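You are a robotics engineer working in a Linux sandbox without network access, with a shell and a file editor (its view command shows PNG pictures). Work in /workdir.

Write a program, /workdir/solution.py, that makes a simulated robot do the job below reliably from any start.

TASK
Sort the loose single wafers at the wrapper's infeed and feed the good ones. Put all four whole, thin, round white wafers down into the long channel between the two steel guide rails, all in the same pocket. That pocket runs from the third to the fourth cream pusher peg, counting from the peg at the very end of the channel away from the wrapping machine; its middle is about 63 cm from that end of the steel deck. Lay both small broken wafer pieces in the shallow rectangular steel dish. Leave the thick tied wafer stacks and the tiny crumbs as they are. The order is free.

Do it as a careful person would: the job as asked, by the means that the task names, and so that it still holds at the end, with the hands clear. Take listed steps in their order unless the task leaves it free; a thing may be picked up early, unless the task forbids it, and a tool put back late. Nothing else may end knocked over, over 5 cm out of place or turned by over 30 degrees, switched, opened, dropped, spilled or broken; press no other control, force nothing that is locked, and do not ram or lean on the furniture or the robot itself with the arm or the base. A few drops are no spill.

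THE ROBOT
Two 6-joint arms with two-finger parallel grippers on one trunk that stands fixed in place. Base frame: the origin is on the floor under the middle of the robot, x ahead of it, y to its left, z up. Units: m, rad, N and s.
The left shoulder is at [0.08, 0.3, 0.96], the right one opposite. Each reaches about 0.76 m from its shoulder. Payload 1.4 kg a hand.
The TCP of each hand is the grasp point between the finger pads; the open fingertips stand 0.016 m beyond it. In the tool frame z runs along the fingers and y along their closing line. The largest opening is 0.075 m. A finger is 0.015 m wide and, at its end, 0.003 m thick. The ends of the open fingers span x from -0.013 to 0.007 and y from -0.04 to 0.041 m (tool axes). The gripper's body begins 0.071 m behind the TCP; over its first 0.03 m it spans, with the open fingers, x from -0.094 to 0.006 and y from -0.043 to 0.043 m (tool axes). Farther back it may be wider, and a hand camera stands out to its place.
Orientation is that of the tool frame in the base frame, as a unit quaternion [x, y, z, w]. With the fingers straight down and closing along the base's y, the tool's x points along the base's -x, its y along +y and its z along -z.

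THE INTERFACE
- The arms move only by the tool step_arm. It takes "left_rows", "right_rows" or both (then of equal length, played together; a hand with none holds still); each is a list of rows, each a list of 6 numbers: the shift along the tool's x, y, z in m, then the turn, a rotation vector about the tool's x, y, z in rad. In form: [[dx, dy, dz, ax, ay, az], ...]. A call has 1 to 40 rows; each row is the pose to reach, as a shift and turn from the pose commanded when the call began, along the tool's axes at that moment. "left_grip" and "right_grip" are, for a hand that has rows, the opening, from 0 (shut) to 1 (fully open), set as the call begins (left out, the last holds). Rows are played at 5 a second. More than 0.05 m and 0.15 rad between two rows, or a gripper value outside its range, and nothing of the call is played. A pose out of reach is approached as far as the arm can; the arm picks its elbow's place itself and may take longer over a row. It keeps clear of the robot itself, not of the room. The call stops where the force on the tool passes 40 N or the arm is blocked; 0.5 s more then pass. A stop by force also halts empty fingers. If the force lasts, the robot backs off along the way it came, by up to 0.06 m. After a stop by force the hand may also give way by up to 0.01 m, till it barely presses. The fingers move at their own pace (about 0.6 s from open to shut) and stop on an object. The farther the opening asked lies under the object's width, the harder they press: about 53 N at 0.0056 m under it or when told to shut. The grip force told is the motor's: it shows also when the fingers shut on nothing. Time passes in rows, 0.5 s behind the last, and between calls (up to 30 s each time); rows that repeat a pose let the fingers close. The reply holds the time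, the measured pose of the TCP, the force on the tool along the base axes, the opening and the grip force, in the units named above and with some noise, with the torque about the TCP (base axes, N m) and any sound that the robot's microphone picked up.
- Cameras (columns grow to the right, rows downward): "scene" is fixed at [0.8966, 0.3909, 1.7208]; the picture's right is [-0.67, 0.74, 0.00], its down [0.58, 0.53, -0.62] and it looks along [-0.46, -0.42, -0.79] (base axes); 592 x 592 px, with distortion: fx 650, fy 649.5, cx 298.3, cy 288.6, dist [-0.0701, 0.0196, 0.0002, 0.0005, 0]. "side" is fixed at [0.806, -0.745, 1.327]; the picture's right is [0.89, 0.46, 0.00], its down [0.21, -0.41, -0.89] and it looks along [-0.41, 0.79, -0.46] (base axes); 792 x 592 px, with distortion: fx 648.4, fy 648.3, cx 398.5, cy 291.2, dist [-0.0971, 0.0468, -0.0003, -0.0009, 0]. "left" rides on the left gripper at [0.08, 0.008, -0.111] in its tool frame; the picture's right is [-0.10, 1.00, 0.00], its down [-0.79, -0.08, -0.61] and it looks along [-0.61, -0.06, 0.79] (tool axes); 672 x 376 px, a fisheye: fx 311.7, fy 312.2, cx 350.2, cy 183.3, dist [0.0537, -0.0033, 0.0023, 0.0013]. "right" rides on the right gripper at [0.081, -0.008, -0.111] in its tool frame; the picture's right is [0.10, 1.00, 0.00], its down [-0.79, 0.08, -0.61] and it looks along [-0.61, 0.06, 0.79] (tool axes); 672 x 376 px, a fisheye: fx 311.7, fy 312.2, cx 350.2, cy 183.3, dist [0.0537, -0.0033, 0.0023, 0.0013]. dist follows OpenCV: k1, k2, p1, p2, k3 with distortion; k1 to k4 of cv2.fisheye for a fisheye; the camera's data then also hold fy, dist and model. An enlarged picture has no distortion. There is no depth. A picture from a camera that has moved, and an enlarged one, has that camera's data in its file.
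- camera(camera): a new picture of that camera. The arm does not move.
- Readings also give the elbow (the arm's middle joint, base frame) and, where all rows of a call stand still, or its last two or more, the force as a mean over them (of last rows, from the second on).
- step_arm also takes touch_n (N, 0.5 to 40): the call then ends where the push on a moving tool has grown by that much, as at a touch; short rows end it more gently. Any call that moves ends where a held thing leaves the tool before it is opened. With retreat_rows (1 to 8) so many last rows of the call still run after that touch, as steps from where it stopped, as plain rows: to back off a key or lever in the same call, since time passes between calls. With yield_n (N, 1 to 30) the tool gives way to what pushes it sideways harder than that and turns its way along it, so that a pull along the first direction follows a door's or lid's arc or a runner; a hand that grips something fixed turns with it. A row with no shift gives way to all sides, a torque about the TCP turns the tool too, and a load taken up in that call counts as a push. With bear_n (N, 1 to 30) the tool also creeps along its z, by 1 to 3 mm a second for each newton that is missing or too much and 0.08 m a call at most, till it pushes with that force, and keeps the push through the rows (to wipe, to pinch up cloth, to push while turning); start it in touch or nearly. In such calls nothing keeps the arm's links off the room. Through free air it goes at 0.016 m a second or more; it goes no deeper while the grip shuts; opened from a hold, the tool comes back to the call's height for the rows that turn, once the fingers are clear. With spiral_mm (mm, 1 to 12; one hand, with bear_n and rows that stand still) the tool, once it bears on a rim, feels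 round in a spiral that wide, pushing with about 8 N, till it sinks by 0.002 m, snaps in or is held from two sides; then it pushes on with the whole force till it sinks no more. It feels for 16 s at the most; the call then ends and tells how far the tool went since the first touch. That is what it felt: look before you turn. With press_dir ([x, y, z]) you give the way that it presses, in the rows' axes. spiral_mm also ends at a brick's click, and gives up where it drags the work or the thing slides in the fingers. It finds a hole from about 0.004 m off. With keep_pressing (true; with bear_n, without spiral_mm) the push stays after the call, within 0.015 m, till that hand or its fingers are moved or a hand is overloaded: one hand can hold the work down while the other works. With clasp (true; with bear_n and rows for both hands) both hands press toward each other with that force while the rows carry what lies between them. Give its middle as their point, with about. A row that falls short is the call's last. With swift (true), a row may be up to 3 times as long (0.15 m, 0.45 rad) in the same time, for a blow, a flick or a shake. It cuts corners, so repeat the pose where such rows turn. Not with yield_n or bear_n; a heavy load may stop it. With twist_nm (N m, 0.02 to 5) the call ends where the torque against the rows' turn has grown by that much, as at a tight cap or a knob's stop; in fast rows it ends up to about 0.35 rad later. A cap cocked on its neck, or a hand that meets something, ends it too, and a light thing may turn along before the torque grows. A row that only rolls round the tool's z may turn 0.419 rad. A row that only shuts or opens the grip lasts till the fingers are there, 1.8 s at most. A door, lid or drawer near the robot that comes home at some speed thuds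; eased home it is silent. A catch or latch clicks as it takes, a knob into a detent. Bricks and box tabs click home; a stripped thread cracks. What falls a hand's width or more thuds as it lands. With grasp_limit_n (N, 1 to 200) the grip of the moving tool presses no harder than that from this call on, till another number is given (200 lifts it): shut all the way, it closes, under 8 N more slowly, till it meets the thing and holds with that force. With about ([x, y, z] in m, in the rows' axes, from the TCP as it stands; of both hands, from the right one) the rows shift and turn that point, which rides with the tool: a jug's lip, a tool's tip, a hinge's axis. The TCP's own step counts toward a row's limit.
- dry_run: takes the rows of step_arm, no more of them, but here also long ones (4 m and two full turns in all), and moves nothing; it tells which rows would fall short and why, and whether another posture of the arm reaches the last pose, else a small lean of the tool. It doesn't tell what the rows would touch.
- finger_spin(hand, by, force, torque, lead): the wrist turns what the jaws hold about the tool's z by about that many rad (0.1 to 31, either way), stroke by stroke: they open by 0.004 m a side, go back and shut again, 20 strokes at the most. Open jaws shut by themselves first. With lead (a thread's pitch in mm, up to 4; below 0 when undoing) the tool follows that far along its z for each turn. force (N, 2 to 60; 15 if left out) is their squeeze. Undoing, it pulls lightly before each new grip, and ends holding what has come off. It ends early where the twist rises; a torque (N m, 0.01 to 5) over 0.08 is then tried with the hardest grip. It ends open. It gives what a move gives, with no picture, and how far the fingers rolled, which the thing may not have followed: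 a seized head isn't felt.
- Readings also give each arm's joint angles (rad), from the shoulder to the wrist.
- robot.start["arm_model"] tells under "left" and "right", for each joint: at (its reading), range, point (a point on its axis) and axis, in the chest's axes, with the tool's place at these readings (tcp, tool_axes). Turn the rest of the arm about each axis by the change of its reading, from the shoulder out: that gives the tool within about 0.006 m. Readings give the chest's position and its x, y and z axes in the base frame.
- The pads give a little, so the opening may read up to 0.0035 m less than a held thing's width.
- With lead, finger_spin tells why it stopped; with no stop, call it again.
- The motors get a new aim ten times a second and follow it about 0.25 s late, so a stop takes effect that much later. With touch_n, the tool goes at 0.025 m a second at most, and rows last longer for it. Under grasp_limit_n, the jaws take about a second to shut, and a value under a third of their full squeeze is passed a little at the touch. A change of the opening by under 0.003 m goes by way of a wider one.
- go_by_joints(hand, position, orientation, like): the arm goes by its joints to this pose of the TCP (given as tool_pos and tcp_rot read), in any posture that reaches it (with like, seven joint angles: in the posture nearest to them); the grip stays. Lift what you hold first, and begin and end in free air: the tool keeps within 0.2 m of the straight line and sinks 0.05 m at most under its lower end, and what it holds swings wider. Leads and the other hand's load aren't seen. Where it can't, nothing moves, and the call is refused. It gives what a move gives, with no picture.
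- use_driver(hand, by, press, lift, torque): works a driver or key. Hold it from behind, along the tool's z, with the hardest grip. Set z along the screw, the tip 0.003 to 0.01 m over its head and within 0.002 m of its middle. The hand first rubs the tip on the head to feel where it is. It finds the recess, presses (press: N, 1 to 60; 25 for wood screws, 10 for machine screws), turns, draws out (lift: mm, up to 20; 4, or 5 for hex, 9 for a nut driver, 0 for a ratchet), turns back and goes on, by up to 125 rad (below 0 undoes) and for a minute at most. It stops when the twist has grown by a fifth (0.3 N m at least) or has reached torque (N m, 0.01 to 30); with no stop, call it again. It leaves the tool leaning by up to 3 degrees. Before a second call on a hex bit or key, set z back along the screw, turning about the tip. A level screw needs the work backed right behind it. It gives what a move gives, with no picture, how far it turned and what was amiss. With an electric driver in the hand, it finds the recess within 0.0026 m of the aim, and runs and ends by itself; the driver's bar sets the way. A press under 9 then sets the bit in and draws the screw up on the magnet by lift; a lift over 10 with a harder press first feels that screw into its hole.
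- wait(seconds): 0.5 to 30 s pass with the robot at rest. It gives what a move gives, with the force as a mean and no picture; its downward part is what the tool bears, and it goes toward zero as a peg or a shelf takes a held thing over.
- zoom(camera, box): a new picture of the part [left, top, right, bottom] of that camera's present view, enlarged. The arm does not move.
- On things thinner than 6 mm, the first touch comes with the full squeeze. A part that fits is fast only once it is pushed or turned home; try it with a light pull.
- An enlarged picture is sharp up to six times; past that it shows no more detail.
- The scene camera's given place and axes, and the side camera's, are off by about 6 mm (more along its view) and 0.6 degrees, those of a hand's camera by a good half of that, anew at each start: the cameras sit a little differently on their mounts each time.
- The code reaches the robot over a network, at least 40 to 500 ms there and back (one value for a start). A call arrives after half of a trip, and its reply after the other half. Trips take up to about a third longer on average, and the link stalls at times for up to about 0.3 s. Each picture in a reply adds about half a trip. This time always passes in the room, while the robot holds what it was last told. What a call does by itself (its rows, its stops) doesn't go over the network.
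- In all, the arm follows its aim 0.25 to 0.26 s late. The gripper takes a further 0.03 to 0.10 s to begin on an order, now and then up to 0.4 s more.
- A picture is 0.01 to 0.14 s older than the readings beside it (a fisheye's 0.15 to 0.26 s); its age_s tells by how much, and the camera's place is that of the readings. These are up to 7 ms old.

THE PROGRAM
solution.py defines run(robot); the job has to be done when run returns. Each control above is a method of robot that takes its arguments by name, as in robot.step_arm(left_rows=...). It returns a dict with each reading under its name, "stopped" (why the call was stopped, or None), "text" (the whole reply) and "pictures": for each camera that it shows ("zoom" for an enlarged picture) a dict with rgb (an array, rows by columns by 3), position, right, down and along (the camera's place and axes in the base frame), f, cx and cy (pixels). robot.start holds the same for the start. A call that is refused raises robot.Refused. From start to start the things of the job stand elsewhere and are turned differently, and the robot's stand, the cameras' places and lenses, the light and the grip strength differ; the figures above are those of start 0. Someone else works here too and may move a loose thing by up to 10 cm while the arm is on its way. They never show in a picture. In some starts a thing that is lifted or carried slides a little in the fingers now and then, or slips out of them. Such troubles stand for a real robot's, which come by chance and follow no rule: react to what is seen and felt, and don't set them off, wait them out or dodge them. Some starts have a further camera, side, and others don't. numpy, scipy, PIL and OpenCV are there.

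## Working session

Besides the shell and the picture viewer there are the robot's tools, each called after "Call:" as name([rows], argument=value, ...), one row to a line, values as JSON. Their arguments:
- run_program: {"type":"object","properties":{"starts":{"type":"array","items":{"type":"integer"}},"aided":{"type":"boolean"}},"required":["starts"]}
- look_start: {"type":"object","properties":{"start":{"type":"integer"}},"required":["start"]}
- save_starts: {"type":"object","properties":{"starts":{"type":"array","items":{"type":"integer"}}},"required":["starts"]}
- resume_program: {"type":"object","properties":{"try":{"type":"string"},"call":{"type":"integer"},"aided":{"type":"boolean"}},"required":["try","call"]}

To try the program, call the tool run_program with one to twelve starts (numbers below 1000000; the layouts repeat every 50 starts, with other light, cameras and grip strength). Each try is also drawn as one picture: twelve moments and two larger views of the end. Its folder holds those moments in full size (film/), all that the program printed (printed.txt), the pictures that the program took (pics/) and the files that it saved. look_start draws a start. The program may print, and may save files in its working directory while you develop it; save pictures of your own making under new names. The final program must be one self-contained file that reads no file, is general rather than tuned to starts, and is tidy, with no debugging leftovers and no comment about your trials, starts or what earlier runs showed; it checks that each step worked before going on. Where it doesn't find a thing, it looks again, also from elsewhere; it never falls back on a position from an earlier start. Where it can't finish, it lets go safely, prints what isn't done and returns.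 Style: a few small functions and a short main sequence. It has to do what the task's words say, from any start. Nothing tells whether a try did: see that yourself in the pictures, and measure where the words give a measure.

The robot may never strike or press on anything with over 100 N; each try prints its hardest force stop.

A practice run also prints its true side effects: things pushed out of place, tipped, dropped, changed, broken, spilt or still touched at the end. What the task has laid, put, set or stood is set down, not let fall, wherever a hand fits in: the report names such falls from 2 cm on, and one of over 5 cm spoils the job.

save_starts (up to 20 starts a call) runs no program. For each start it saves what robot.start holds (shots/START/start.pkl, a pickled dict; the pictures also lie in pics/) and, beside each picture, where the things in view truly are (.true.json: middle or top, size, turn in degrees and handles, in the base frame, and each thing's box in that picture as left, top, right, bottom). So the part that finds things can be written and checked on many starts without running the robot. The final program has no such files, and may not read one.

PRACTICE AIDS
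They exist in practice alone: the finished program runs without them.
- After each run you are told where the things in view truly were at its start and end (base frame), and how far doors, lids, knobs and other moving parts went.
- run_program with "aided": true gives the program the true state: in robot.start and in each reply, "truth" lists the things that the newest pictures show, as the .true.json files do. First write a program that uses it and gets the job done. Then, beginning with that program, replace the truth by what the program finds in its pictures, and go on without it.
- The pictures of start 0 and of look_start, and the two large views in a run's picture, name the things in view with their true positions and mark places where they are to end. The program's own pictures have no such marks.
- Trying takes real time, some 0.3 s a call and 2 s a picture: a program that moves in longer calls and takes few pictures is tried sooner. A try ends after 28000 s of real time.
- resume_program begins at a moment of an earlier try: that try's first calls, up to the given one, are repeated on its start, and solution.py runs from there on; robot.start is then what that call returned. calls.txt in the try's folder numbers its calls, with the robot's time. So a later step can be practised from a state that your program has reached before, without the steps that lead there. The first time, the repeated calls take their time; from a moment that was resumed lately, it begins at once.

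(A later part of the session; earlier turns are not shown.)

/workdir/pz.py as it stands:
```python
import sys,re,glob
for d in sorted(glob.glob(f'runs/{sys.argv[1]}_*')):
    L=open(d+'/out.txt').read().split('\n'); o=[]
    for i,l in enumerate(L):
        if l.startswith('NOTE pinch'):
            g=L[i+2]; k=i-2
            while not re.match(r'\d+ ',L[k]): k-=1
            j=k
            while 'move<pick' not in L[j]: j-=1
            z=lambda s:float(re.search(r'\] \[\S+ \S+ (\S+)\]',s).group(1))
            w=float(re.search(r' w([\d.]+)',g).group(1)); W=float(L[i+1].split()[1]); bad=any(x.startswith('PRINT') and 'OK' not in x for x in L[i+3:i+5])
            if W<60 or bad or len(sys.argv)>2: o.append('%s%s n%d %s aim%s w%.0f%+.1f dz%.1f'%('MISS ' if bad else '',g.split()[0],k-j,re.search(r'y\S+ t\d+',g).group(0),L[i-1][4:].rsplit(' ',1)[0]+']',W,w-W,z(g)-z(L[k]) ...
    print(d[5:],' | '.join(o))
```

Call:
run_program(starts=[76,62,19,23,20,21,22,25,27,100,54,56], aided=true)

```text
start 76: the program ran to its end; ended at 550 s after 317 calls; force stops 2, the hardest at 48 N; side effects: single sago wafer was let fall 3 cm into its place; picture: runs/038_start76/film.png
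truly, at the start (base frame, m): broken wafer middle [0.542, 0.031, 0.882], turned -72.0 degrees; wafer dish top [0.555, 0.28, 0.883], turned 90.0 degrees; broken wafer middle [0.552, 0.098, 0.882], turned 96.0 degrees; single sago wafer middle [0.555, -0.04, 0.882], turned 90.0 degrees; tail feed pocket top [0.75, -0.073, 0.88], turned 90.0 degrees; single sago wafer middle [0.555, -0.13, 0.882], turned 90.0 degrees; single sago wafer middle [0.555, -0.22, 0.882], turned 90.0 degrees; single sago wafer middle [0.555, -0.31, 0.882], turned 90.0 degrees; steel wafer dish middle [0.555, 0.28, 0.892], turned 90.0 degrees; medium tied wafer stack middle [0.55, 0.6, 0.917], turned 90.0 degrees; fanned tied wafer stack middle [0.75, 0.304, 0.916], turned 90.0 degrees; chain pusher middle [0.75, 0.25, 0.882], slid to -0.0 (shut -0.104, open 0.004); chain carrier middle [0.746, 0.25, 0.794], slid to 0.0 (shut -0.89, open 1.223); chain carrier middle [0.746, -0.277, 0.794], slid to 0.0 (shut -0.363, open 1.749); chain pusher middle [0.75, -0.395, 0.882], slid to -0.0 (shut -0.104, open 0.004); chain pusher middle [0.75, -0.18, 0.882], slid to -0.0 (shut -0.104, open 0.004)
truly, at the end (base frame, m): broken wafer middle [0.564, 0.232, 0.886], turned -92.0 degrees; wafer dish top [0.556, 0.282, 0.883], turned 90.0 degrees; broken wafer middle [0.526, 0.3, 0.886], turned 58.0 degrees; single sago wafer middle [0.753, -0.121, 0.887], turned 82.0 degrees; tail feed pocket top [0.75, -0.073, 0.88], turned 90.0 degrees; single sago wafer middle [0.747, -0.12, 0.882], turned 83.0 degrees; single sago wafer middle [0.748, -0.127, 0.891], turned 81.0 degrees; single sago wafer middle [0.75, -0.123, 0.896], turned 87.0 degrees; steel wafer dish middle [0.556, 0.282, 0.892], turned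 90.0 degrees; medium tied wafer stack middle [0.55, 0.6, 0.917], turned 90.0 degrees; fanned tied wafer stack middle [0.75, 0.304, 0.916], turned 90.0 degrees; chain pusher middle [0.75, 0.25, 0.882], slid to -0.0 (shut -0.104, open 0.004); chain pusher middle [0.75, -0.395, 0.882], slid to -0.0 (shut -0.104, open 0.004); chain pusher middle [0.75, -0.18, 0.882], slid to -0.0 (shut -0.104, open 0.004); chain pusher middle [0.75, 0.465, 0.882], slid to -0.0 (shut -0.104, open 0.004)
truly, parts that move: chain pusher slides from -104 (shut) to 4 (open) mm: -0 at the start, -0 to -0 on the way, -0 at the end; chain carrier slides from -890 (shut) to 1223 (open) mm: 0 at the start, 0 to 0 on the way, 0 at the end; chain carrier slides from -363 (shut) to 1749 (open) mm: 0 at the start, 0 to 0 on the way, 0 at the end; chain carrier slides from -793 (shut) to 1320 (open) mm: 0 at the start, 0 to 0 on the way, 0 at the end; chain carrier slides from -675 (shut) to 1438 (open) mm: 0 at the start, 0 to 0 on the way, 0 at the end; chain carrier slides from -578 (shut) to 1534 (open) mm: 0 at the start, 0 to 0 on the way, 0 at the end; chain carrier slides from -460 (shut) to 1653 (open) mm: 0 at the start, 0 to 0 on the way, 0 at the end; sliding guide rail slides from 0 (shut) to 30 (open) mm: 0 at the start, 0 to 0 on the way, 0 at the end
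Done: the whole wafers lie in the pocket and the broken pieces in the dish.

start 62: the program ran to its end; ended at 614 s after 421 calls; force stops 0; side effects: single sago wafer was let fall 4 cm into its place; single sago wafer was let fall 3 cm into its place; picture: runs/038_start62/film.png
truly, at the start (base frame, m): broken wafer middle [0.553, 0.062, 0.882], turned 90.0 degrees; wafer dish top [0.555, 0.298, 0.883], turned 90.0 degrees; broken wafer middle [0.558, 0.149, 0.882], turned -178.0 degrees; single sago wafer middle [0.555, -0.022, 0.882], turned 90.0 degrees; tail feed pocket top [0.75, -0.073, 0.88], turned 90.0 degrees; single sago wafer middle [0.555, -0.112, 0.882], turned 90.0 degrees; single sago wafer middle [0.555, -0.202, 0.882], turned 90.0 degrees; single sago wafer middle [0.541, -0.312, 0.882], turned -132.0 degrees; steel wafer dish middle [0.555, 0.298, 0.892], turned 90.0 degrees; medium tied wafer stack middle [0.55, 0.6, 0.917], turned 90.0 degrees; fanned tied wafer stack middle [0.75, 0.304, 0.916], turned 90.0 degrees; chain pusher middle [0.75, 0.25, 0.882], slid to -0.0 (shut -0.104, open 0.004); chain carrier middle [0.746, -0.277, 0.794], slid to 0.0 (shut -0.363, open 1.749); chain pusher middle [0.75, -0.395, 0.882], slid to -0.0 (shut -0.104, open 0.004); chain carrier middle [0.746, 0.25, 0.794], slid to 0.0 (shut -0.89, open 1.223); chain pusher middle [0.75, -0.18, 0.882], slid to -0.0 (shut -0.104, open 0.004)
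truly, at the end (base frame, m): broken wafer middle [0.545, 0.263, 0.886], turned 90.0 degrees; wafer dish top [0.555, 0.299, 0.883], turned 90.0 degrees; broken wafer middle [0.556, 0.332, 0.886], turned -169.0 degrees; single sago wafer middle [0.752, -0.122, 0.887], turned 85.0 degrees; tail feed pocket top [0.75, -0.073, 0.88], turned 90.0 degrees; single sago wafer middle [0.749, -0.121, 0.896], turned 99.0 degrees; single sago wafer middle [0.747, -0.123, 0.882], turned 104.0 degrees; single sago wafer middle [0.752, -0.128, 0.891], turned -132.0 degrees; steel wafer dish middle [0.555, 0.299, 0.892], turned 90.0 degrees; medium tied wafer stack middle [0.55, 0.6, 0.917], turned 90.0 degrees; fanned tied wafer stack middle [0.75, 0.304, 0.916], turned 90.0 degrees; chain pusher middle [0.75, -0.395, 0.882], slid to -0.0 (shut -0.104, open 0.004); chain pusher middle [0.75, 0.25, 0.882], slid to -0.0 (shut -0.104, open 0.004); chain pusher middle [0.75, -0.18, 0.882], slid to -0.0 (shut -0.104, open 0.004); chain pusher middle [0.75, 0.465, 0.882], slid to -0.0 (shut -0.104, open 0.004); chain carrier middle [0.746, -0.277, 0.794], slid to 0.0 (shut -0.363, open 1.749)
truly, parts that move: chain pusher slides from -104 (shut) to 4 (open) mm: -0 at the start, -0 to -0 on the way, -0 at the end; chain carrier slides from -363 (shut) to 1749 (open) mm: 0 at the start, 0 to 0 on the way, 0 at the end; chain carrier slides from -890 (shut) to 1223 (open) mm: 0 at the start, 0 to 0 on the way, 0 at the end; chain carrier slides from -793 (shut) to 1320 (open) mm: 0 at the start, 0 to 0 on the way, 0 at the end; chain carrier slides from -460 (shut) to 1653 (open) mm: 0 at the start, 0 to 0 on the way, 0 at the end; chain carrier slides from -675 (shut) to 1438 (open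) mm: 0 at the start, 0 to 0 on the way, 0 at the end; sliding guide rail slides from 0 (shut) to 30 (open) mm: 0 at the start, 0 to 0 on the way, 0 at the end; chain carrier slides from -578 (shut) to 1534 (open) mm: 0 at the start, 0 to 0 on the way, 0 at the end
A wafer was missed: it is no longer there.
A wafer was missed: it is no longer there.
A wafer was missed: it is no longer there.
Done: the whole wafers lie in the pocket and the broken pieces in the dish.

start 19: the program ran to its end; ended at 479 s after 319 calls; force stops 0; side effects: none; picture: runs/038_start19/film.png
truly, at the start (base frame, m): broken wafer middle [0.458, 0.048, 0.882], turned -103.0 degrees; wafer dish top [0.441, 0.304, 0.883], turned -87.0 degrees; broken wafer middle [0.453, 0.131, 0.882], turned 161.0 degrees; single sago wafer middle [0.455, -0.057, 0.882], turned 90.0 degrees; tail feed pocket top [0.65, -0.073, 0.88], turned 90.0 degrees; single sago wafer middle [0.455, -0.147, 0.882], turned 90.0 degrees; single sago wafer middle [0.455, -0.237, 0.882], turned 90.0 degrees; single sago wafer middle [0.455, -0.327, 0.882], turned 90.0 degrees; steel wafer dish middle [0.441, 0.304, 0.892], turned -87.0 degrees; medium tied wafer stack middle [0.45, 0.6, 0.917], turned 90.0 degrees; fanned tied wafer stack middle [0.65, 0.304, 0.916], turned 90.0 degrees; chain pusher middle [0.65, 0.25, 0.882], slid to -0.0 (shut -0.104, open 0.004); chain carrier middle [0.646, -0.277, 0.794], slid to 0.0 (shut -0.363, open 1.749); chain pusher middle [0.65, -0.395, 0.882], slid to -0.0 (shut -0.104, open 0.004); chain pusher middle [0.65, -0.18, 0.882], slid to -0.0 (shut -0.104, open 0.004); chain carrier middle [0.646, -0.395, 0.794], slid to 0.0 (shut -0.244, open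 1.868)
truly, at the end (base frame, m): broken wafer middle [0.46, 0.26, 0.886], turned -90.0 degrees; wafer dish top [0.442, 0.307, 0.883], turned -87.0 degrees; broken wafer middle [0.435, 0.329, 0.886], turned -166.0 degrees; single sago wafer middle [0.649, -0.068, 0.882], turned 73.0 degrees; tail feed pocket top [0.65, -0.073, 0.88], turned 90.0 degrees; single sago wafer middle [0.647, -0.067, 0.887], turned 79.0 degrees; single sago wafer middle [0.647, -0.071, 0.891], turned 81.0 degrees; single sago wafer middle [0.648, -0.067, 0.896], turned 92.0 degrees; steel wafer dish middle [0.442, 0.307, 0.892], turned -87.0 degrees; medium tied wafer stack middle [0.45, 0.6, 0.917], turned 90.0 degrees; fanned tied wafer stack middle [0.65, 0.304, 0.916], turned 90.0 degrees; chain pusher middle [0.65, 0.25, 0.882], slid to -0.0 (shut -0.104, open 0.004); chain pusher middle [0.65, -0.395, 0.882], slid to -0.0 (shut -0.104, open 0.004); chain pusher middle [0.65, -0.18, 0.882], slid to -0.0 (shut -0.104, open 0.004); chain pusher middle [0.65, 0.465, 0.882], slid to -0.0 (shut -0.104, open 0.004); long tied wafer stack middle [0.65, 0.517, 0.916], turned 90.0 degrees
truly, parts that move: chain pusher slides from -104 (shut) to 4 (open) mm: -0 at the start, -0 to -0 on the way, -0 at the end; chain carrier slides from -363 (shut) to 1749 (open) mm: 0 at the start, 0 to 0 on the way, 0 at the end; chain carrier slides from -244 (shut) to 1868 (open) mm: 0 at the start, 0 to 0 on the way, 0 at the end; chain carrier slides from -793 (shut) to 1320 (open) mm: 0 at the start, 0 to 0 on the way, 0 at the end; sliding guide rail slides from 0 (shut) to 30 (open) mm: 0 at the start, 0 to 0 on the way, 0 at the end; chain carrier slides from -460 (shut) to 1653 (open) mm: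 0 at the start, 0 to 0 on the way, 0 at the end; chain carrier slides from -675 (shut) to 1438 (open) mm: 0 at the start, 0 to 0 on the way, 0 at the end; chain carrier slides from -578 (shut) to 1534 (open) mm: 0 at the start, 0 to 0 on the way, 0 at the end
Done: the whole wafers lie in the pocket and the broken pieces in the dish.

start 23: the program ran to its end; ended at 642 s after 393 calls; force stops 0; side effects: none; picture: runs/038_start23/film.png
truly, at the start (base frame, m): broken wafer middle [0.536, 0.146, 0.882], turned -32.0 degrees; wafer dish top [0.536, 0.38, 0.883], turned 90.0 degrees; broken wafer middle [0.517, 0.213, 0.882], turned 144.0 degrees; single sago wafer middle [0.536, 0.06, 0.882], turned 90.0 degrees; tail feed pocket top [0.75, 0.027, 0.88], turned 90.0 degrees; single sago wafer middle [0.536, -0.03, 0.882], turned 90.0 degrees; single sago wafer middle [0.536, -0.12, 0.882], turned 90.0 degrees; single sago wafer middle [0.53, -0.22, 0.882], turned 24.0 degrees; steel wafer dish middle [0.536, 0.38, 0.892], turned 90.0 degrees; chain pusher middle [0.75, -0.295, 0.882], slid to -0.0 (shut -0.104, open 0.004); chain pusher middle [0.75, 0.35, 0.882], slid to -0.0 (shut -0.104, open 0.004); fanned tied wafer stack middle [0.75, 0.404, 0.916], turned 90.0 degrees; chain pusher middle [0.75, 0.135, 0.882], slid to -0.0 (shut -0.104, open 0.004); chain pusher middle [0.75, -0.08, 0.882], slid to -0.0 (shut -0.104, open 0.004); medium tied wafer stack middle [0.55, 0.7, 0.917], turned 90.0 degrees; sliding guide rail middle [0.823, 0.387, 0.903], slid to 0.0 (shut 0.0, open 0.03)
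truly, at the end (base frame, m): broken wafer middle [0.55, 0.353, 0.886], turned 20.0 degrees; wafer dish top [0.536, 0.383, 0.883], turned 90.0 degrees; broken wafer middle [0.535, 0.418, 0.886], turned -164.0 degrees; single sago wafer middle [0.753, 0.073, 0.887], turned 98.0 degrees; tail feed pocket top [0.75, 0.027, 0.88], turned 90.0 degrees; single sago wafer middle [0.749, 0.072, 0.882], turned 108.0 degrees; single sago wafer middle [0.748, 0.072, 0.891], turned 104.0 degrees; single sago wafer middle [0.748, 0.073, 0.896], turned 46.0 degrees; steel wafer dish middle [0.536, 0.383, 0.892], turned 90.0 degrees; chain pusher middle [0.75, -0.295, 0.882], slid to -0.0 (shut -0.104, open 0.004); fanned tied wafer stack middle [0.75, 0.404, 0.916], turned 90.0 degrees; chain pusher middle [0.75, 0.35, 0.882], slid to -0.0 (shut -0.104, open 0.004); chain pusher middle [0.75, 0.135, 0.882], slid to -0.0 (shut -0.104, open 0.004)
truly, parts that move: chain pusher slides from -104 (shut) to 4 (open) mm: -0 at the start, -0 to -0 on the way, -0 at the end; sliding guide rail slides from 0 (shut) to 30 (open) mm: 0 at the start, 0 to 0 on the way, 0 at the end
A wafer was missed: it is no longer there.
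Done: the whole wafers lie in the pocket and the broken pieces in the dish.

start 20: the program ran to its end; ended at 452 s after 303 calls; force stops 0; side effects: none; picture: runs/038_start20/film.png
truly, at the start (base frame, m): broken wafer middle [0.447, 0.036, 0.882], turned 63.0 degrees; wafer dish top [0.437, 0.28, 0.883], turned 90.0 degrees; broken wafer middle [0.458, 0.115, 0.882], turned 88.0 degrees; single sago wafer middle [0.437, -0.04, 0.882], turned 90.0 degrees; tail feed pocket top [0.65, -0.073, 0.88], turned 90.0 degrees; single sago wafer middle [0.437, -0.13, 0.882], turned 90.0 degrees; single sago wafer middle [0.437, -0.22, 0.882], turned 90.0 degrees; single sago wafer middle [0.449, -0.32, 0.882], turned -113.0 degrees; steel wafer dish middle [0.437, 0.28, 0.892], turned 90.0 degrees; medium tied wafer stack middle [0.45, 0.6, 0.917], turned 90.0 degrees; fanned tied wafer stack middle [0.65, 0.304, 0.916], turned 90.0 degrees; chain pusher middle [0.65, 0.25, 0.882], slid to -0.0 (shut -0.104, open 0.004); chain pusher middle [0.65, -0.395, 0.882], slid to -0.0 (shut -0.104, open 0.004); chain pusher middle [0.65, -0.18, 0.882], slid to -0.0 (shut -0.104, open 0.004); chain pusher middle [0.65, 0.465, 0.882], slid to -0.0 (shut -0.104, open 0.004); long tied wafer stack middle [0.65, 0.517, 0.916], turned 90.0 degrees
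truly, at the end (base frame, m): broken wafer middle [0.43, 0.249, 0.886], turned 77.0 degrees; wafer dish top [0.437, 0.28, 0.883], turned 90.0 degrees; broken wafer middle [0.44, 0.322, 0.886], turned 62.0 degrees; single sago wafer middle [0.648, -0.08, 0.882], turned 73.0 degrees; tail feed pocket top [0.65, -0.073, 0.88], turned 90.0 degrees; single sago wafer middle [0.646, -0.078, 0.887], turned 79.0 degrees; single sago wafer middle [0.647, -0.081, 0.891], turned 81.0 degrees; single sago wafer middle [0.649, -0.083, 0.896], turned -114.0 degrees; steel wafer dish middle [0.437, 0.28, 0.892], turned 90.0 degrees; medium tied wafer stack middle [0.45, 0.6, 0.917], turned 90.0 degrees; fanned tied wafer stack middle [0.65, 0.304, 0.916], turned 90.0 degrees; chain pusher middle [0.65, 0.25, 0.882], slid to -0.0 (shut -0.104, open 0.004); chain pusher middle [0.65, -0.395, 0.882], slid to -0.0 (shut -0.104, open 0.004); chain pusher middle [0.65, -0.18, 0.882], slid to -0.0 (shut -0.104, open 0.004); chain pusher middle [0.65, 0.465, 0.882], slid to -0.0 (shut -0.104, open 0.004); long tied wafer stack middle [0.65, 0.517, 0.916], turned 90.0 degrees
truly, parts that move: chain pusher slides from -104 (shut) to 4 (open) mm: -0 at the start, -0 to -0 on the way, -0 at the end; sliding guide rail slides from 0 (shut) to 30 (open) mm: 0 at the start, 0 to 0 on the way, 0 at the end
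Done: the whole wafers lie in the pocket and the broken pieces in the dish.

start 21: the program ran to its end; ended at 466 s after 300 calls; force stops 0; side effects: none; picture: runs/038_start21/film.png
truly, at the start (base frame, m): broken wafer middle [0.459, 0.133, 0.882], turned 158.0 degrees; wafer dish top [0.455, 0.38, 0.883], turned 90.0 degrees; broken wafer middle [0.46, 0.2, 0.882], turned -89.0 degrees; single sago wafer middle [0.455, 0.06, 0.882], turned 90.0 degrees; tail feed pocket top [0.65, 0.027, 0.88], turned 90.0 degrees; single sago wafer middle [0.455, -0.03, 0.882], turned 90.0 degrees; single sago wafer middle [0.455, -0.12, 0.882], turned 90.0 degrees; single sago wafer middle [0.444, -0.226, 0.882], turned -100.0 degrees; steel wafer dish middle [0.455, 0.38, 0.892], turned 90.0 degrees; chain pusher middle [0.65, -0.295, 0.882], slid to -0.0 (shut -0.104, open 0.004); chain pusher middle [0.65, 0.35, 0.882], slid to -0.0 (shut -0.104, open 0.004); chain carrier middle [0.646, -0.295, 0.794], slid to 0.0 (shut -0.244, open 1.868); fanned tied wafer stack middle [0.65, 0.404, 0.916], turned 90.0 degrees; chain pusher middle [0.65, 0.135, 0.882], slid to -0.0 (shut -0.104, open 0.004); chain carrier middle [0.646, 0.135, 0.794], slid to 0.0 (shut -0.675, open 1.438); chain pusher middle [0.65, -0.509, 0.873], slid to -0.0 (shut -0.095, open 0.013)
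truly, at the end (base frame, m): broken wafer middle [0.448, 0.334, 0.886], turned -160.0 degrees; wafer dish top [0.455, 0.383, 0.883], turned 90.0 degrees; broken wafer middle [0.462, 0.407, 0.886], turned -109.0 degrees; single sago wafer middle [0.653, 0.024, 0.882], turned 66.0 degrees; tail feed pocket top [0.65, 0.027, 0.88], turned 90.0 degrees; single sago wafer middle [0.647, 0.027, 0.887], turned 72.0 degrees; single sago wafer middle [0.646, 0.026, 0.891], turned 81.0 degrees; single sago wafer middle [0.646, 0.023, 0.896], turned -105.0 degrees; steel wafer dish middle [0.455, 0.383, 0.892], turned 90.0 degrees; chain pusher middle [0.65, -0.295, 0.882], slid to -0.0 (shut -0.104, open 0.004); fanned tied wafer stack middle [0.65, 0.404, 0.916], turned 90.0 degrees; chain pusher middle [0.65, 0.35, 0.882], slid to -0.0 (shut -0.104, open 0.004); chain pusher middle [0.65, 0.135, 0.882], slid to -0.0 (shut -0.104, open 0.004); chain carrier middle [0.646, -0.295, 0.794], slid to 0.0 (shut -0.244, open 1.868)
truly, parts that move: chain pusher slides from -104 (shut) to 4 (open) mm: -0 at the start, -0 to -0 on the way, -0 at the end; chain carrier slides from -244 (shut) to 1868 (open) mm: 0 at the start, 0 to 0 on the way, 0 at the end; chain carrier slides from -675 (shut) to 1438 (open) mm: 0 at the start, 0 to 0 on the way, 0 at the end; chain pusher slides from -95 (shut) to 13 (open) mm: -0 at the start, -0 to -0 on the way, -0 at the end; sliding guide rail slides from 0 (shut) to 30 (open) mm: 0 at the start, 0 to 0 on the way, 0 at the end; chain carrier slides from -578 (shut) to 1534 (open) mm: 0 at the start, 0 to 0 on the way, 0 at the end; chain carrier slides from -460 (shut) to 1653 (open) mm: 0 at the start, 0 to 0 on the way, 0 at the end
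Done: the whole wafers lie in the pocket and the broken pieces in the dish.

start 22: the program ran to its end; ended at 517 s after 286 calls; force stops 0; side effects: single sago wafer was let fall 2 cm into its place; picture: runs/038_start22/film.png
truly, at the start (base frame, m): broken wafer middle [0.453, 0.037, 0.882], turned -14.0 degrees; wafer dish top [0.449, 0.272, 0.883], turned -93.0 degrees; broken wafer middle [0.446, 0.117, 0.882], turned 145.0 degrees; single sago wafer middle [0.455, -0.04, 0.882], turned 90.0 degrees; tail feed pocket top [0.65, -0.073, 0.88], turned 90.0 degrees; single sago wafer middle [0.455, -0.13, 0.882], turned 90.0 degrees; single sago wafer middle [0.455, -0.22, 0.882], turned 90.0 degrees; single sago wafer middle [0.455, -0.31, 0.882], turned 90.0 degrees; steel wafer dish middle [0.449, 0.272, 0.892], turned -93.0 degrees; medium tied wafer stack middle [0.45, 0.6, 0.917], turned 90.0 degrees; fanned tied wafer stack middle [0.65, 0.304, 0.916], turned 90.0 degrees; chain pusher middle [0.65, 0.25, 0.882], slid to -0.0 (shut -0.104, open 0.004); chain carrier middle [0.646, -0.277, 0.794], slid to 0.0 (shut -0.363, open 1.749); chain carrier middle [0.646, 0.25, 0.794], slid to 0.0 (shut -0.89, open 1.223); chain pusher middle [0.65, -0.395, 0.882], slid to -0.0 (shut -0.104, open 0.004); chain pusher middle [0.65, -0.277, 0.782], slid to -0.0 (shut -0.004, open 0.104)
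truly, at the end (base frame, m): broken wafer middle [0.462, 0.228, 0.886], turned 1.0 degrees; wafer dish top [0.45, 0.272, 0.883], turned -92.0 degrees; broken wafer middle [0.445, 0.3, 0.886], turned -171.0 degrees; single sago wafer middle [0.653, -0.068, 0.882], turned 73.0 degrees; tail feed pocket top [0.65, -0.073, 0.88], turned 90.0 degrees; single sago wafer middle [0.647, -0.068, 0.887], turned 78.0 degrees; single sago wafer middle [0.647, -0.069, 0.891], turned 81.0 degrees; single sago wafer middle [0.647, -0.068, 0.896], turned 91.0 degrees; steel wafer dish middle [0.45, 0.272, 0.892], turned -92.0 degrees; medium tied wafer stack middle [0.45, 0.6, 0.917], turned 90.0 degrees; fanned tied wafer stack middle [0.65, 0.304, 0.916], turned 90.0 degrees; chain pusher middle [0.65, 0.25, 0.882], slid to -0.0 (shut -0.104, open 0.004); chain pusher middle [0.65, -0.395, 0.882], slid to -0.0 (shut -0.104, open 0.004); chain pusher middle [0.65, -0.18, 0.882], slid to -0.0 (shut -0.104, open 0.004); chain pusher middle [0.65, 0.465, 0.882], slid to -0.0 (shut -0.104, open 0.004); long tied wafer stack middle [0.65, 0.517, 0.916], turned 90.0 degrees
truly, parts that move: chain pusher slides from -104 (shut) to 4 (open) mm: -0 at the start, -0 to -0 on the way, -0 at the end; chain carrier slides from -363 (shut) to 1749 (open) mm: 0 at the start, 0 to 0 on the way, 0 at the end; chain carrier slides from -890 (shut) to 1223 (open) mm: 0 at the start, 0 to 0 on the way, 0 at the end; chain pusher slides from -4 (shut) to 104 (open) mm: -0 at the start, -0 to -0 on the way, -0 at the end; chain carrier slides from -793 (shut) to 1320 (open) mm: 0 at the start, 0 to 0 on the way, 0 at the end; chain carrier slides from -460 (shut) to 1653 (open) mm: 0 at the start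, 0 to 0 on the way, 0 at the end; chain carrier slides from -675 (shut) to 1438 (open) mm: 0 at the start, 0 to 0 on the way, 0 at the end; chain carrier slides from -578 (shut) to 1534 (open) mm: 0 at the start, 0 to 0 on the way, 0 at the end
Done: the whole wafers lie in the pocket and the broken pieces in the dish.

start 25: the program ran to its end; ended at 451 s after 298 calls; force stops 0; side effects: none; picture: runs/038_start25/film.png
truly, at the start (base frame, m): broken wafer middle [0.453, 0.044, 0.882], turned 90.0 degrees; wafer dish top [0.438, 0.287, 0.883], turned -86.0 degrees; broken wafer middle [0.453, 0.103, 0.882], turned -100.0 degrees; single sago wafer middle [0.448, -0.031, 0.882], turned 178.0 degrees; tail feed pocket top [0.65, -0.073, 0.88], turned 90.0 degrees; single sago wafer middle [0.455, -0.13, 0.882], turned 90.0 degrees; single sago wafer middle [0.455, -0.22, 0.882], turned 90.0 degrees; single sago wafer middle [0.47, -0.316, 0.882], turned -172.0 degrees; steel wafer dish middle [0.438, 0.287, 0.892], turned -86.0 degrees; medium tied wafer stack middle [0.45, 0.6, 0.917], turned 90.0 degrees; fanned tied wafer stack middle [0.65, 0.304, 0.916], turned 90.0 degrees; chain pusher middle [0.65, 0.25, 0.882], slid to -0.0 (shut -0.104, open 0.004); chain pusher middle [0.65, -0.395, 0.882], slid to -0.0 (shut -0.104, open 0.004); chain pusher middle [0.65, -0.18, 0.882], slid to -0.0 (shut -0.104, open 0.004); chain pusher middle [0.65, 0.465, 0.882], slid to -0.0 (shut -0.104, open 0.004); long tied wafer stack middle [0.65, 0.517, 0.916], turned 90.0 degrees
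truly, at the end (base frame, m): broken wafer middle [0.431, 0.248, 0.886], turned 86.0 degrees; wafer dish top [0.438, 0.29, 0.883], turned -87.0 degrees; broken wafer middle [0.447, 0.318, 0.886], turned -117.0 degrees; single sago wafer middle [0.647, -0.072, 0.882], turned 160.0 degrees; tail feed pocket top [0.65, -0.073, 0.88], turned 90.0 degrees; single sago wafer middle [0.647, -0.072, 0.891], turned 71.0 degrees; single sago wafer middle [0.647, -0.072, 0.887], turned 82.0 degrees; single sago wafer middle [0.647, -0.072, 0.896], turned -172.0 degrees; steel wafer dish middle [0.438, 0.29, 0.892], turned -87.0 degrees; medium tied wafer stack middle [0.45, 0.6, 0.917], turned 90.0 degrees; fanned tied wafer stack middle [0.65, 0.304, 0.916], turned 90.0 degrees; chain pusher middle [0.65, 0.25, 0.882], slid to -0.0 (shut -0.104, open 0.004); chain pusher middle [0.65, -0.395, 0.882], slid to -0.0 (shut -0.104, open 0.004); chain pusher middle [0.65, -0.18, 0.882], slid to -0.0 (shut -0.104, open 0.004); chain pusher middle [0.65, 0.465, 0.882], slid to -0.0 (shut -0.104, open 0.004); long tied wafer stack middle [0.65, 0.517, 0.916], turned 90.0 degrees
truly, parts that move: chain pusher slides from -104 (shut) to 4 (open) mm: -0 at the start, -0 to -0 on the way, -0 at the end; sliding guide rail slides from 0 (shut) to 30 (open) mm: 0 at the start, 0 to 0 on the way, 0 at the end; tail clamp knob turns from 0 (shut) to 180 (open) degrees: 0 at the start, 0 to 0 on the way, 0 at the end
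A wafer was missed: it is no longer there.
Done: the whole wafers lie in the pocket and the broken pieces in the dish.

start 27: the program ran to its end; ended at 468 s after 283 calls; force stops 0; side effects: single sago wafer was let fall 2 cm into its place; picture: runs/038_start27/film.png
truly, at the start (base frame, m): broken wafer middle [0.444, 0.059, 0.882], turned -105.0 degrees; wafer dish top [0.455, 0.293, 0.883], turned 90.0 degrees; broken wafer middle [0.438, 0.136, 0.882], turned -158.0 degrees; single sago wafer middle [0.455, -0.027, 0.882], turned 90.0 degrees; tail feed pocket top [0.65, -0.073, 0.88], turned 90.0 degrees; single sago wafer middle [0.455, -0.117, 0.882], turned 90.0 degrees; single sago wafer middle [0.455, -0.207, 0.882], turned 90.0 degrees; single sago wafer middle [0.436, -0.32, 0.882], turned -36.0 degrees; steel wafer dish middle [0.455, 0.293, 0.892], turned 90.0 degrees; medium tied wafer stack middle [0.45, 0.6, 0.917], turned 90.0 degrees; fanned tied wafer stack middle [0.65, 0.304, 0.916], turned 90.0 degrees; chain pusher middle [0.65, 0.25, 0.882], slid to -0.0 (shut -0.104, open 0.004); chain pusher middle [0.65, -0.395, 0.882], slid to -0.0 (shut -0.104, open 0.004); chain pusher middle [0.65, -0.18, 0.882], slid to -0.0 (shut -0.104, open 0.004); chain pusher middle [0.65, 0.465, 0.882], slid to -0.0 (shut -0.104, open 0.004); long tied wafer stack middle [0.65, 0.517, 0.916], turned 90.0 degrees
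truly, at the end (base frame, m): broken wafer middle [0.443, 0.254, 0.886], turned -97.0 degrees; wafer dish top [0.455, 0.293, 0.883], turned 90.0 degrees; broken wafer middle [0.456, 0.326, 0.886], turned -144.0 degrees; single sago wafer middle [0.647, -0.077, 0.882], turned 74.0 degrees; tail feed pocket top [0.65, -0.073, 0.88], turned 90.0 degrees; single sago wafer middle [0.647, -0.074, 0.887], turned 80.0 degrees; single sago wafer middle [0.646, -0.078, 0.891], turned 83.0 degrees; single sago wafer middle [0.647, -0.08, 0.896], turned -32.0 degrees; steel wafer dish middle [0.455, 0.293, 0.892], turned 90.0 degrees; medium tied wafer stack middle [0.45, 0.6, 0.917], turned 90.0 degrees; fanned tied wafer stack middle [0.65, 0.304, 0.916], turned 90.0 degrees; chain pusher middle [0.65, 0.25, 0.882], slid to -0.0 (shut -0.104, open 0.004); chain pusher middle [0.65, -0.395, 0.882], slid to -0.0 (shut -0.104, open 0.004); chain pusher middle [0.65, -0.18, 0.882], slid to -0.0 (shut -0.104, open 0.004); chain pusher middle [0.65, 0.465, 0.882], slid to -0.0 (shut -0.104, open 0.004); long tied wafer stack middle [0.65, 0.517, 0.916], turned 90.0 degrees
truly, parts that move: chain pusher slides from -104 (shut) to 4 (open) mm: -0 at the start, -0 to -0 on the way, -0 at the end; sliding guide rail slides from 0 (shut) to 30 (open) mm: 0 at the start, 0 to 0 on the way, 0 at the end
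A wafer was missed: it is no longer there.
Done: the whole wafers lie in the pocket and the broken pieces in the dish.

start 100: the program ran to its end; ended at 602 s after 386 calls; force stops 1, the hardest at 40 N; side effects: none; picture: runs/038_start100/film.png
truly, at the start (base frame, m): broken wafer middle [0.553, 0.063, 0.882], turned 90.0 degrees; wafer dish top [0.555, 0.299, 0.883], turned 90.0 degrees; broken wafer middle [0.567, 0.147, 0.882], turned -131.0 degrees; single sago wafer middle [0.555, -0.021, 0.882], turned 90.0 degrees; tail feed pocket top [0.75, -0.073, 0.88], turned 90.0 degrees; single sago wafer middle [0.555, -0.111, 0.882], turned 90.0 degrees; single sago wafer middle [0.555, -0.201, 0.882], turned 90.0 degrees; single sago wafer middle [0.557, -0.31, 0.882], turned 130.0 degrees; steel wafer dish middle [0.555, 0.299, 0.892], turned 90.0 degrees; medium tied wafer stack middle [0.55, 0.6, 0.917], turned 90.0 degrees; fanned tied wafer stack middle [0.75, 0.304, 0.916], turned 90.0 degrees; chain pusher middle [0.75, 0.25, 0.882], slid to -0.0 (shut -0.104, open 0.004); chain carrier middle [0.746, -0.277, 0.794], slid to 0.0 (shut -0.363, open 1.749); chain carrier middle [0.746, 0.25, 0.794], slid to 0.0 (shut -0.89, open 1.223); chain pusher middle [0.75, -0.395, 0.882], slid to -0.0 (shut -0.104, open 0.004); chain pusher middle [0.75, -0.18, 0.882], slid to -0.0 (shut -0.104, open 0.004)
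truly, at the end (base frame, m): broken wafer middle [0.543, 0.267, 0.886], turned 90.0 degrees; wafer dish top [0.556, 0.299, 0.883], turned 90.0 degrees; broken wafer middle [0.561, 0.335, 0.886], turned -128.0 degrees; single sago wafer middle [0.749, -0.117, 0.896], turned 82.0 degrees; tail feed pocket top [0.75, -0.073, 0.88], turned 90.0 degrees; single sago wafer middle [0.749, -0.116, 0.882], turned 80.0 degrees; single sago wafer middle [0.75, -0.116, 0.887], turned 82.0 degrees; single sago wafer middle [0.749, -0.115, 0.891], turned 131.0 degrees; steel wafer dish middle [0.556, 0.299, 0.892], turned 90.0 degrees; medium tied wafer stack middle [0.55, 0.6, 0.917], turned 90.0 degrees; fanned tied wafer stack middle [0.75, 0.304, 0.916], turned 90.0 degrees; chain pusher middle [0.75, 0.25, 0.882], slid to -0.0 (shut -0.104, open 0.004); chain pusher middle [0.75, -0.395, 0.882], slid to -0.0 (shut -0.104, open 0.004); chain pusher middle [0.75, -0.18, 0.882], slid to -0.0 (shut -0.104, open 0.004); chain pusher middle [0.75, 0.465, 0.882], slid to -0.0 (shut -0.104, open 0.004); long tied wafer stack middle [0.75, 0.517, 0.916], turned 90.0 degrees
truly, parts that move: chain pusher slides from -104 (shut) to 4 (open) mm: -0 at the start, -0 to -0 on the way, -0 at the end; chain carrier slides from -363 (shut) to 1749 (open) mm: 0 at the start, 0 to 0 on the way, 0 at the end; chain carrier slides from -890 (shut) to 1223 (open) mm: 0 at the start, 0 to 0 on the way, 0 at the end; chain carrier slides from -793 (shut) to 1320 (open) mm: 0 at the start, 0 to 0 on the way, 0 at the end; chain carrier slides from -460 (shut) to 1653 (open) mm: 0 at the start, 0 to 0 on the way, 0 at the end; chain carrier slides from -675 (shut) to 1438 (open) mm: 0 at the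 start, 0 to 0 on the way, 0 at the end; sliding guide rail slides from 0 (shut) to 30 (open) mm: 0 at the start, 0 to 0 on the way, 0 at the end; chain carrier slides from -578 (shut) to 1534 (open) mm: 0 at the start, 0 to 0 on the way, 0 at the end
A wafer was missed: the fingers did not get it.
Done: the whole wafers lie in the pocket and the broken pieces in the dish.

start 54: the program ran to its end; ended at 631 s after 357 calls; force stops 0; side effects: none; picture: runs/038_start54/film.png
truly, at the start (base frame, m): broken wafer middle [0.553, 0.06, 0.882], turned 90.0 degrees; wafer dish top [0.555, 0.296, 0.883], turned 90.0 degrees; broken wafer middle [0.578, 0.134, 0.882], turned -98.0 degrees; single sago wafer middle [0.56, -0.021, 0.882], turned -178.0 degrees; tail feed pocket top [0.75, -0.073, 0.88], turned 90.0 degrees; single sago wafer middle [0.555, -0.114, 0.882], turned 90.0 degrees; single sago wafer middle [0.555, -0.204, 0.882], turned 90.0 degrees; single sago wafer middle [0.555, -0.294, 0.882], turned 90.0 degrees; steel wafer dish middle [0.555, 0.296, 0.892], turned 90.0 degrees; medium tied wafer stack middle [0.55, 0.6, 0.917], turned 90.0 degrees; fanned tied wafer stack middle [0.75, 0.304, 0.916], turned 90.0 degrees; chain pusher middle [0.75, 0.25, 0.882], slid to -0.0 (shut -0.104, open 0.004); chain carrier middle [0.746, -0.277, 0.794], slid to 0.0 (shut -0.363, open 1.749); chain carrier middle [0.746, 0.25, 0.794], slid to 0.0 (shut -0.89, open 1.223); chain pusher middle [0.75, -0.395, 0.882], slid to -0.0 (shut -0.104, open 0.004); chain pusher middle [0.75, -0.277, 0.782], slid to -0.0 (shut -0.004, open 0.104)
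truly, at the end (base frame, m): broken wafer middle [0.544, 0.246, 0.886], turned 90.0 degrees; wafer dish top [0.555, 0.297, 0.883], turned 90.0 degrees; broken wafer middle [0.559, 0.318, 0.886], turned -112.0 degrees; single sago wafer middle [0.75, -0.115, 0.887], turned 168.0 degrees; tail feed pocket top [0.75, -0.073, 0.88], turned 90.0 degrees; single sago wafer middle [0.752, -0.115, 0.891], turned 81.0 degrees; single sago wafer middle [0.753, -0.116, 0.882], turned 92.0 degrees; single sago wafer middle [0.749, -0.115, 0.896], turned 90.0 degrees; steel wafer dish middle [0.555, 0.297, 0.892], turned 90.0 degrees; medium tied wafer stack middle [0.55, 0.6, 0.917], turned 90.0 degrees; fanned tied wafer stack middle [0.75, 0.304, 0.916], turned 90.0 degrees; chain pusher middle [0.75, 0.25, 0.882], slid to -0.0 (shut -0.104, open 0.004); chain pusher middle [0.75, -0.395, 0.882], slid to -0.0 (shut -0.104, open 0.004); chain pusher middle [0.75, -0.18, 0.882], slid to -0.0 (shut -0.104, open 0.004); chain pusher middle [0.75, 0.465, 0.882], slid to -0.0 (shut -0.104, open 0.004)
truly, parts that move: chain pusher slides from -104 (shut) to 4 (open) mm: -0 at the start, -0 to -0 on the way, -0 at the end; chain carrier slides from -363 (shut) to 1749 (open) mm: 0 at the start, 0 to 0 on the way, 0 at the end; chain carrier slides from -890 (shut) to 1223 (open) mm: 0 at the start, 0 to 0 on the way, 0 at the end; chain pusher slides from -4 (shut) to 104 (open) mm: -0 at the start, -0 to -0 on the way, -0 at the end; chain carrier slides from -793 (shut) to 1320 (open) mm: 0 at the start, 0 to 0 on the way, 0 at the end; chain carrier slides from -675 (shut) to 1438 (open) mm: 0 at the start, 0 to 0 on the way, 0 at the end; sliding guide rail slides from 0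 (shut) to 30 (open) mm: 0 at the start, 0 to 0 on the way, 0 at the end; chain carrier slides from -578 (shut) to 1534 (open) mm: 0 at the start, 0 to 0 on the way, 0 at the end
A wafer was missed: it is no longer there.
Done: the whole wafers lie in the pocket and the broken pieces in the dish.

start 56: the program ran to its end; ended at 495 s after 293 calls; force stops 0; side effects: none; picture: runs/038_start56/film.png
truly, at the start (base frame, m): broken wafer middle [0.544, 0.039, 0.882], turned 79.0 degrees; wafer dish top [0.56, 0.305, 0.883], turned -88.0 degrees; broken wafer middle [0.546, 0.108, 0.882], turned 106.0 degrees; single sago wafer middle [0.555, -0.04, 0.882], turned 90.0 degrees; tail feed pocket top [0.75, -0.073, 0.88], turned 90.0 degrees; single sago wafer middle [0.555, -0.13, 0.882], turned 90.0 degrees; single sago wafer middle [0.555, -0.22, 0.882], turned 90.0 degrees; single sago wafer middle [0.555, -0.31, 0.882], turned 90.0 degrees; steel wafer dish middle [0.56, 0.305, 0.892], turned -88.0 degrees; medium tied wafer stack middle [0.55, 0.6, 0.917], turned 90.0 degrees; fanned tied wafer stack middle [0.75, 0.304, 0.916], turned 90.0 degrees; chain pusher middle [0.75, 0.25, 0.882], slid to -0.0 (shut -0.104, open 0.004); chain carrier middle [0.746, -0.277, 0.794], slid to 0.0 (shut -0.363, open 1.749); chain pusher middle [0.75, -0.395, 0.882], slid to -0.0 (shut -0.104, open 0.004); chain pusher middle [0.75, -0.18, 0.882], slid to -0.0 (shut -0.104, open 0.004); chain carrier middle [0.746, -0.18, 0.794], slid to 0.0 (shut -0.46, open 1.653)
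truly, at the end (base frame, m): broken wafer middle [0.524, 0.268, 0.886], turned 89.0 degrees; wafer dish top [0.561, 0.304, 0.883], turned -88.0 degrees; broken wafer middle [0.527, 0.342, 0.886], turned 72.0 degrees; single sago wafer middle [0.752, -0.116, 0.887], turned 81.0 degrees; tail feed pocket top [0.75, -0.073, 0.88], turned 90.0 degrees; single sago wafer middle [0.751, -0.115, 0.882], turned 80.0 degrees; single sago wafer middle [0.753, -0.117, 0.891], turned 81.0 degrees; single sago wafer middle [0.747, -0.117, 0.896], turned 91.0 degrees; steel wafer dish middle [0.561, 0.304, 0.892], turned -88.0 degrees; medium tied wafer stack middle [0.55, 0.6, 0.917], turned 90.0 degrees; fanned tied wafer stack middle [0.75, 0.304, 0.916], turned 90.0 degrees; chain pusher middle [0.75, 0.25, 0.882], slid to -0.0 (shut -0.104, open 0.004); chain pusher middle [0.75, -0.395, 0.882], slid to -0.0 (shut -0.104, open 0.004); chain pusher middle [0.75, -0.18, 0.882], slid to -0.0 (shut -0.104, open 0.004); chain pusher middle [0.75, 0.465, 0.882], slid to -0.0 (shut -0.104, open 0.004)
truly, parts that move: chain pusher slides from -104 (shut) to 4 (open) mm: -0 at the start, -0 to -0 on the way, -0 at the end; chain carrier slides from -363 (shut) to 1749 (open) mm: 0 at the start, 0 to 0 on the way, 0 at the end; chain carrier slides from -460 (shut) to 1653 (open) mm: 0 at the start, 0 to 0 on the way, 0 at the end; sliding guide rail slides from 0 (shut) to 30 (open) mm: 0 at the start, 0 to 0 on the way, 0 at the end; chain carrier slides from -578 (shut) to 1534 (open) mm: 0 at the start, 0 to 0 on the way, 0 at the end; chain pusher slides from -95 (shut) to 13 (open) mm: -0 at the start, -0 to -0 on the way, -0 at the end
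Done: the whole wafers lie in the pocket and the broken pieces in the dish.
```

```bash
cd /workdir; rm -rf my/src_v38; cp -r src my/src_v38
python3 pz.py 038 | cut -c1-170; python3 sm.py 038 | cut -c1-420
```

```text
038_start100 26 n2 y-0 t22 aim[-0.5 0.2] w31-0.3 dz-0.1 | 58 n2 y-1 t30 aim[1.3 -1.6] w32+0.4 dz0.0 | MISS 243 n53 y15 t30 aim[1.2 -0.3] w74-9.5 dz0.1
038_start19 63 n14 y-27 t16 aim[-1.9 0.4] w33-1.2 dz-0.5 | 88 n2 y-16 t15 aim[-0.1 2.7] w32-0.7 dz-0.2
038_start20 48 n17 y23 t15 aim[0.1 -1.5] w32-0.5 dz-0.5 | 88 n12 y-17 t16 aim[-1.0 -0.2] w32-0.4 dz-0.4
038_start21 51 n18 y25 t16 aim[-1.2 -0.1] w33-1.2 dz-0.3 | 79 n2 y-39 t15 aim[0.3 1.6] w33-0.6 dz0.1
038_start22 30 n2 y-44 t15 aim[-0.4 3.1] w33-0.7 dz-0.1 | 71 n13 y-21 t16 aim[-0.6 0.8] w33-1.1 dz-0.3
038_start23 39 n10 y-46 t15 aim[-0.5 0.7] w33-0.8 dz0.0 | 68 n2 y-49 t16 aim[0.6 -2.1] w33-0.5 dz-0.2
038_start25 40 n10 y15 t15 aim[-0.3 -0.1] w32-1.1 dz-0.9 | 68 n1 y-1 t16 aim[-1.0 2.3] w32-0.4 dz-0.4
038_start27 35 n9 y-12 t16 aim[-0.3 0.3] w31-0.6 dz-0.1 | 59 n2 y-8 t16 aim[0.3 2.0] w32-0.1 dz-0.2
038_start54 42 n12 y15 t27 aim[-1.6 -0.8] w33-1.7 dz-0.7 | 106 n29 y3 t31 aim[-0.1 1.5] w32-0.3 dz0.0
038_start56 44 n15 y37 t39 aim[-0.4 -1.4] w33-1.5 dz0.2 | 74 n2 y-14 t33 aim[-0.4 0.9] w32+0.0 dz0.3
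038_start62 59 n25 y-5 t20 aim[1.1 -0.6] w33-1.0 dz-0.3 | 102 n13 y-1 t28 aim[1.0 0.8] w32+0.0 dz-0.2
038_start76 54 n16 y29 t29 aim[-1.4 0.0] w33-2.1 dz-0.4 | 93 n9 y17 t32 aim[-0.6 0.7] w32-0.6 dz0.1
038_start100 385 L30.6 L32.0 pk[-0.2 -1.1] e[-0.9 2.2]>[-1.5 -1.8] p0.1 right [-8.0 -45.0 25.4] [ 0. 60.] L72.1 D(-7,-45,27 t33) F.97 L72.6 D(-9,-46,29 t39) F1.00 <243 wafer: the fingers did not get it.> L72.5 D(-5,-45,27 t27) F.95 <333 glide<pick in row 2 (right hand): the force on the tool passed its limi> L72.1 D(-2,-43,27 t20) F1.00 F1.00 <385 Done>
038_start19 318 L32.2 L31.6 <95 grip<withdraw DISH[1.0 3.0 0.0]> pk[1.6 0.4] e[-2.4 5.1]>[-5.3 13.2] p-3.6 right [-8.0 0.0 21.2] [ 0. 55.] L72.8 D(-5,4,24 t31) F.92 L72.4 D(-5,4,24 t30) F.90 L72.6 D(-6,4,24 t22) F.95 L72.8 D(-6,4,28 t22) F.90 F.90 <318 Done>
038_start20 302 L32.0 L32.1 pk[1.0 -3.0] e[-1.0 0.7]>[0.5 -1.5] p1.3 right [-8.0 0.0 21.2] [ 0. 55.] L72.7 D(-5,-8,23 t31) F1.00 L72.5 D(-5,-6,25 t30) F1.00 L71.9 D(-2,-8,26 t25) F1.00 L72.6 D(-5,-9,26 t18) F1.00 F1.00 <302 Done>
038_start21 299 L31.7 <58 grip<withdraw DISH[0.0 2.0 0.0]> L32.5 pk[1.5 -3.2] e[-2.7 1.7]>[0.5 -0.9] p0.8 right [-8.0 0.0 21.2] [ 0. 55.] L72.5 D(-4,-4,21 t31) F1.00 L72.8 D(-6,-5,24 t30) F.94 L72.3 D(-5,-5,22 t22) F.97 L72.7 D(-4,-4,22 t14) F.94 F.91 <299 Done>
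038_start22 285 L32.6 <37 grip<withdraw DISH[0.0 -2.0 0.0]> L32.3 <78 grip<withdraw DISH[1.0 2.0 0.0]> pk[0.0 7.2] e[1.0 2.0]>[1.2 -4.4] p1.3 right [-8.0 0.0 21.2] [ 0. 55.] L72.9 D(-4,4,26 t30) F1.00 L72.4 D(-6,3,24 t29) F.97 L72.4 D(-6,4,25 t25) F1.00 L73.2 D(-6,4,26 t21) F.94 F.94 <285 Done>
038_start23 392 L32.4 <46 grip<withdraw DISH[0.0 3.0 0.0]> L32.8 pk[0.9 -4.3] e[-1.0 -0.2]>[1.5 -3.2] p1.4 left [-8.0 45.0 30.6] [-9. 63.] <106 wafer: it is no longer there.> L72.2 D(-5,46,35 t34) F1.00 L72.5 D(-7,46,34 t32) F1.00 L72.2 L72.6 D(-6,47,33 t32) F1.00 L72.6 L72.9 D(-6,46,34 t32) F1.00 F1.00 <392 Done>
038_start25 297 L31.3 <47 grip<withdraw DISH[0.0 2.0 0.0]> L31.8 pk[0.0 0.7] e[-0.5 4.5]>[-3.1 4.4] p-1.1 right [-8.0 0.0 21.2] [ 0. 55.] L72.7 D(-6,1,24 t31) F1.00 <147 wafer: it is no longer there.> L72.6 D(-6,1,24 t29) F.97 L72.9 D(-3,1,25 t23) F.97 L72.3 D(-5,1,29 t24) F.97 F.97 <297 Done>
038_start27 282 L30.7 L32.3 pk[0.7 -0.9] e[1.2 0.6]>[1.7 -4.0] p0.9 right [-8.0 0.0 21.2] [ 0. 55.] <94 wafer: it is no longer there.> L72.5 D(-5,-5,24 t30) F1.00 L72.3 D(-5,-3,25 t29) F1.00 L72.6 D(-2,-4,24 t22) F1.00 L72.6 D(-7,-6,30 t26) F1.00 F1.00 <282 Done>
038_start54 356 L31.6 L31.4 pk[1.2 -0.6] e[-1.2 3.3]>[-1.5 3.7] p-1.0 right [-8.0 -45.0 26.9] [ 0. 62.] <147 wafer: it is no longer there.> L72.5 D(-6,-43,29 t31) F.93 L72.4 D(-5,-43,30 t31) F.95 L72.2 D(-4,-43,29 t31) F.98 L72.6 D(-6,-43,28 t24) F.98 F.96 <356 Done>
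038_start56 292 L31.9 L32.1 pk[1.0 -0.1] e[-1.6 3.6]>[-1.0 0.6] p-0.2 right [-8.0 -45.0 26.2] [ 0. 61.] L72.2 D(-2,-42,28 t31) F.97 L72.6 D(1,-43,30 t32) F.97 L72.3 D(-1,-44,30 t32) F.94 L73.0 D(-7,-44,28 t27) F.94 F.91 <292 Done>
038_start62 420 L32.3 L31.6 pk[2.5 -1.3] e[-6.5 8.6]>[-5.8 22.3] p-5.1 right [-14.0 -45.0 40.5] [18. 67.] <149 wafer: it is no longer there.> L72.7 D(-21,-55,48 t64) F.94 <221 wafer: it is no longer there.> L72.5 D(-25,-52,51 t6) F.83 <291 wafer: it is no longer there.> L72.5 D(-22,-52,48 t64) F.79 L72.2 <375 move<lay_wafer in row 6 (right hand): the arm was blocked; the commanded po> D(-24,-50,53 t8) F.60 F.92 <420 
038_start76 316 L31.0 L31.9 <101 grip<withdraw DISH[1.0 2.0 0.0]> pk[3.3 -2.0] e[-1.6 6.1]>[-1.2 13.3] p-3.2 right [-14.0 -45.0 32.3] [ 3. 64.] L72.3 D(-17,-49,35 t53) <171 move<withdraw in row 6 (right hand): the force on the tool passed its limi> <173 move<lay_wafer in row 2 (right hand): the force on the tool passed its limi> F1.00 L72.2 D(-19,-50,37 t58) F1.00 L72.9 D(-16,-48,37 t53) F.97 L72.9 D(-17,-48,40 t52) 
```

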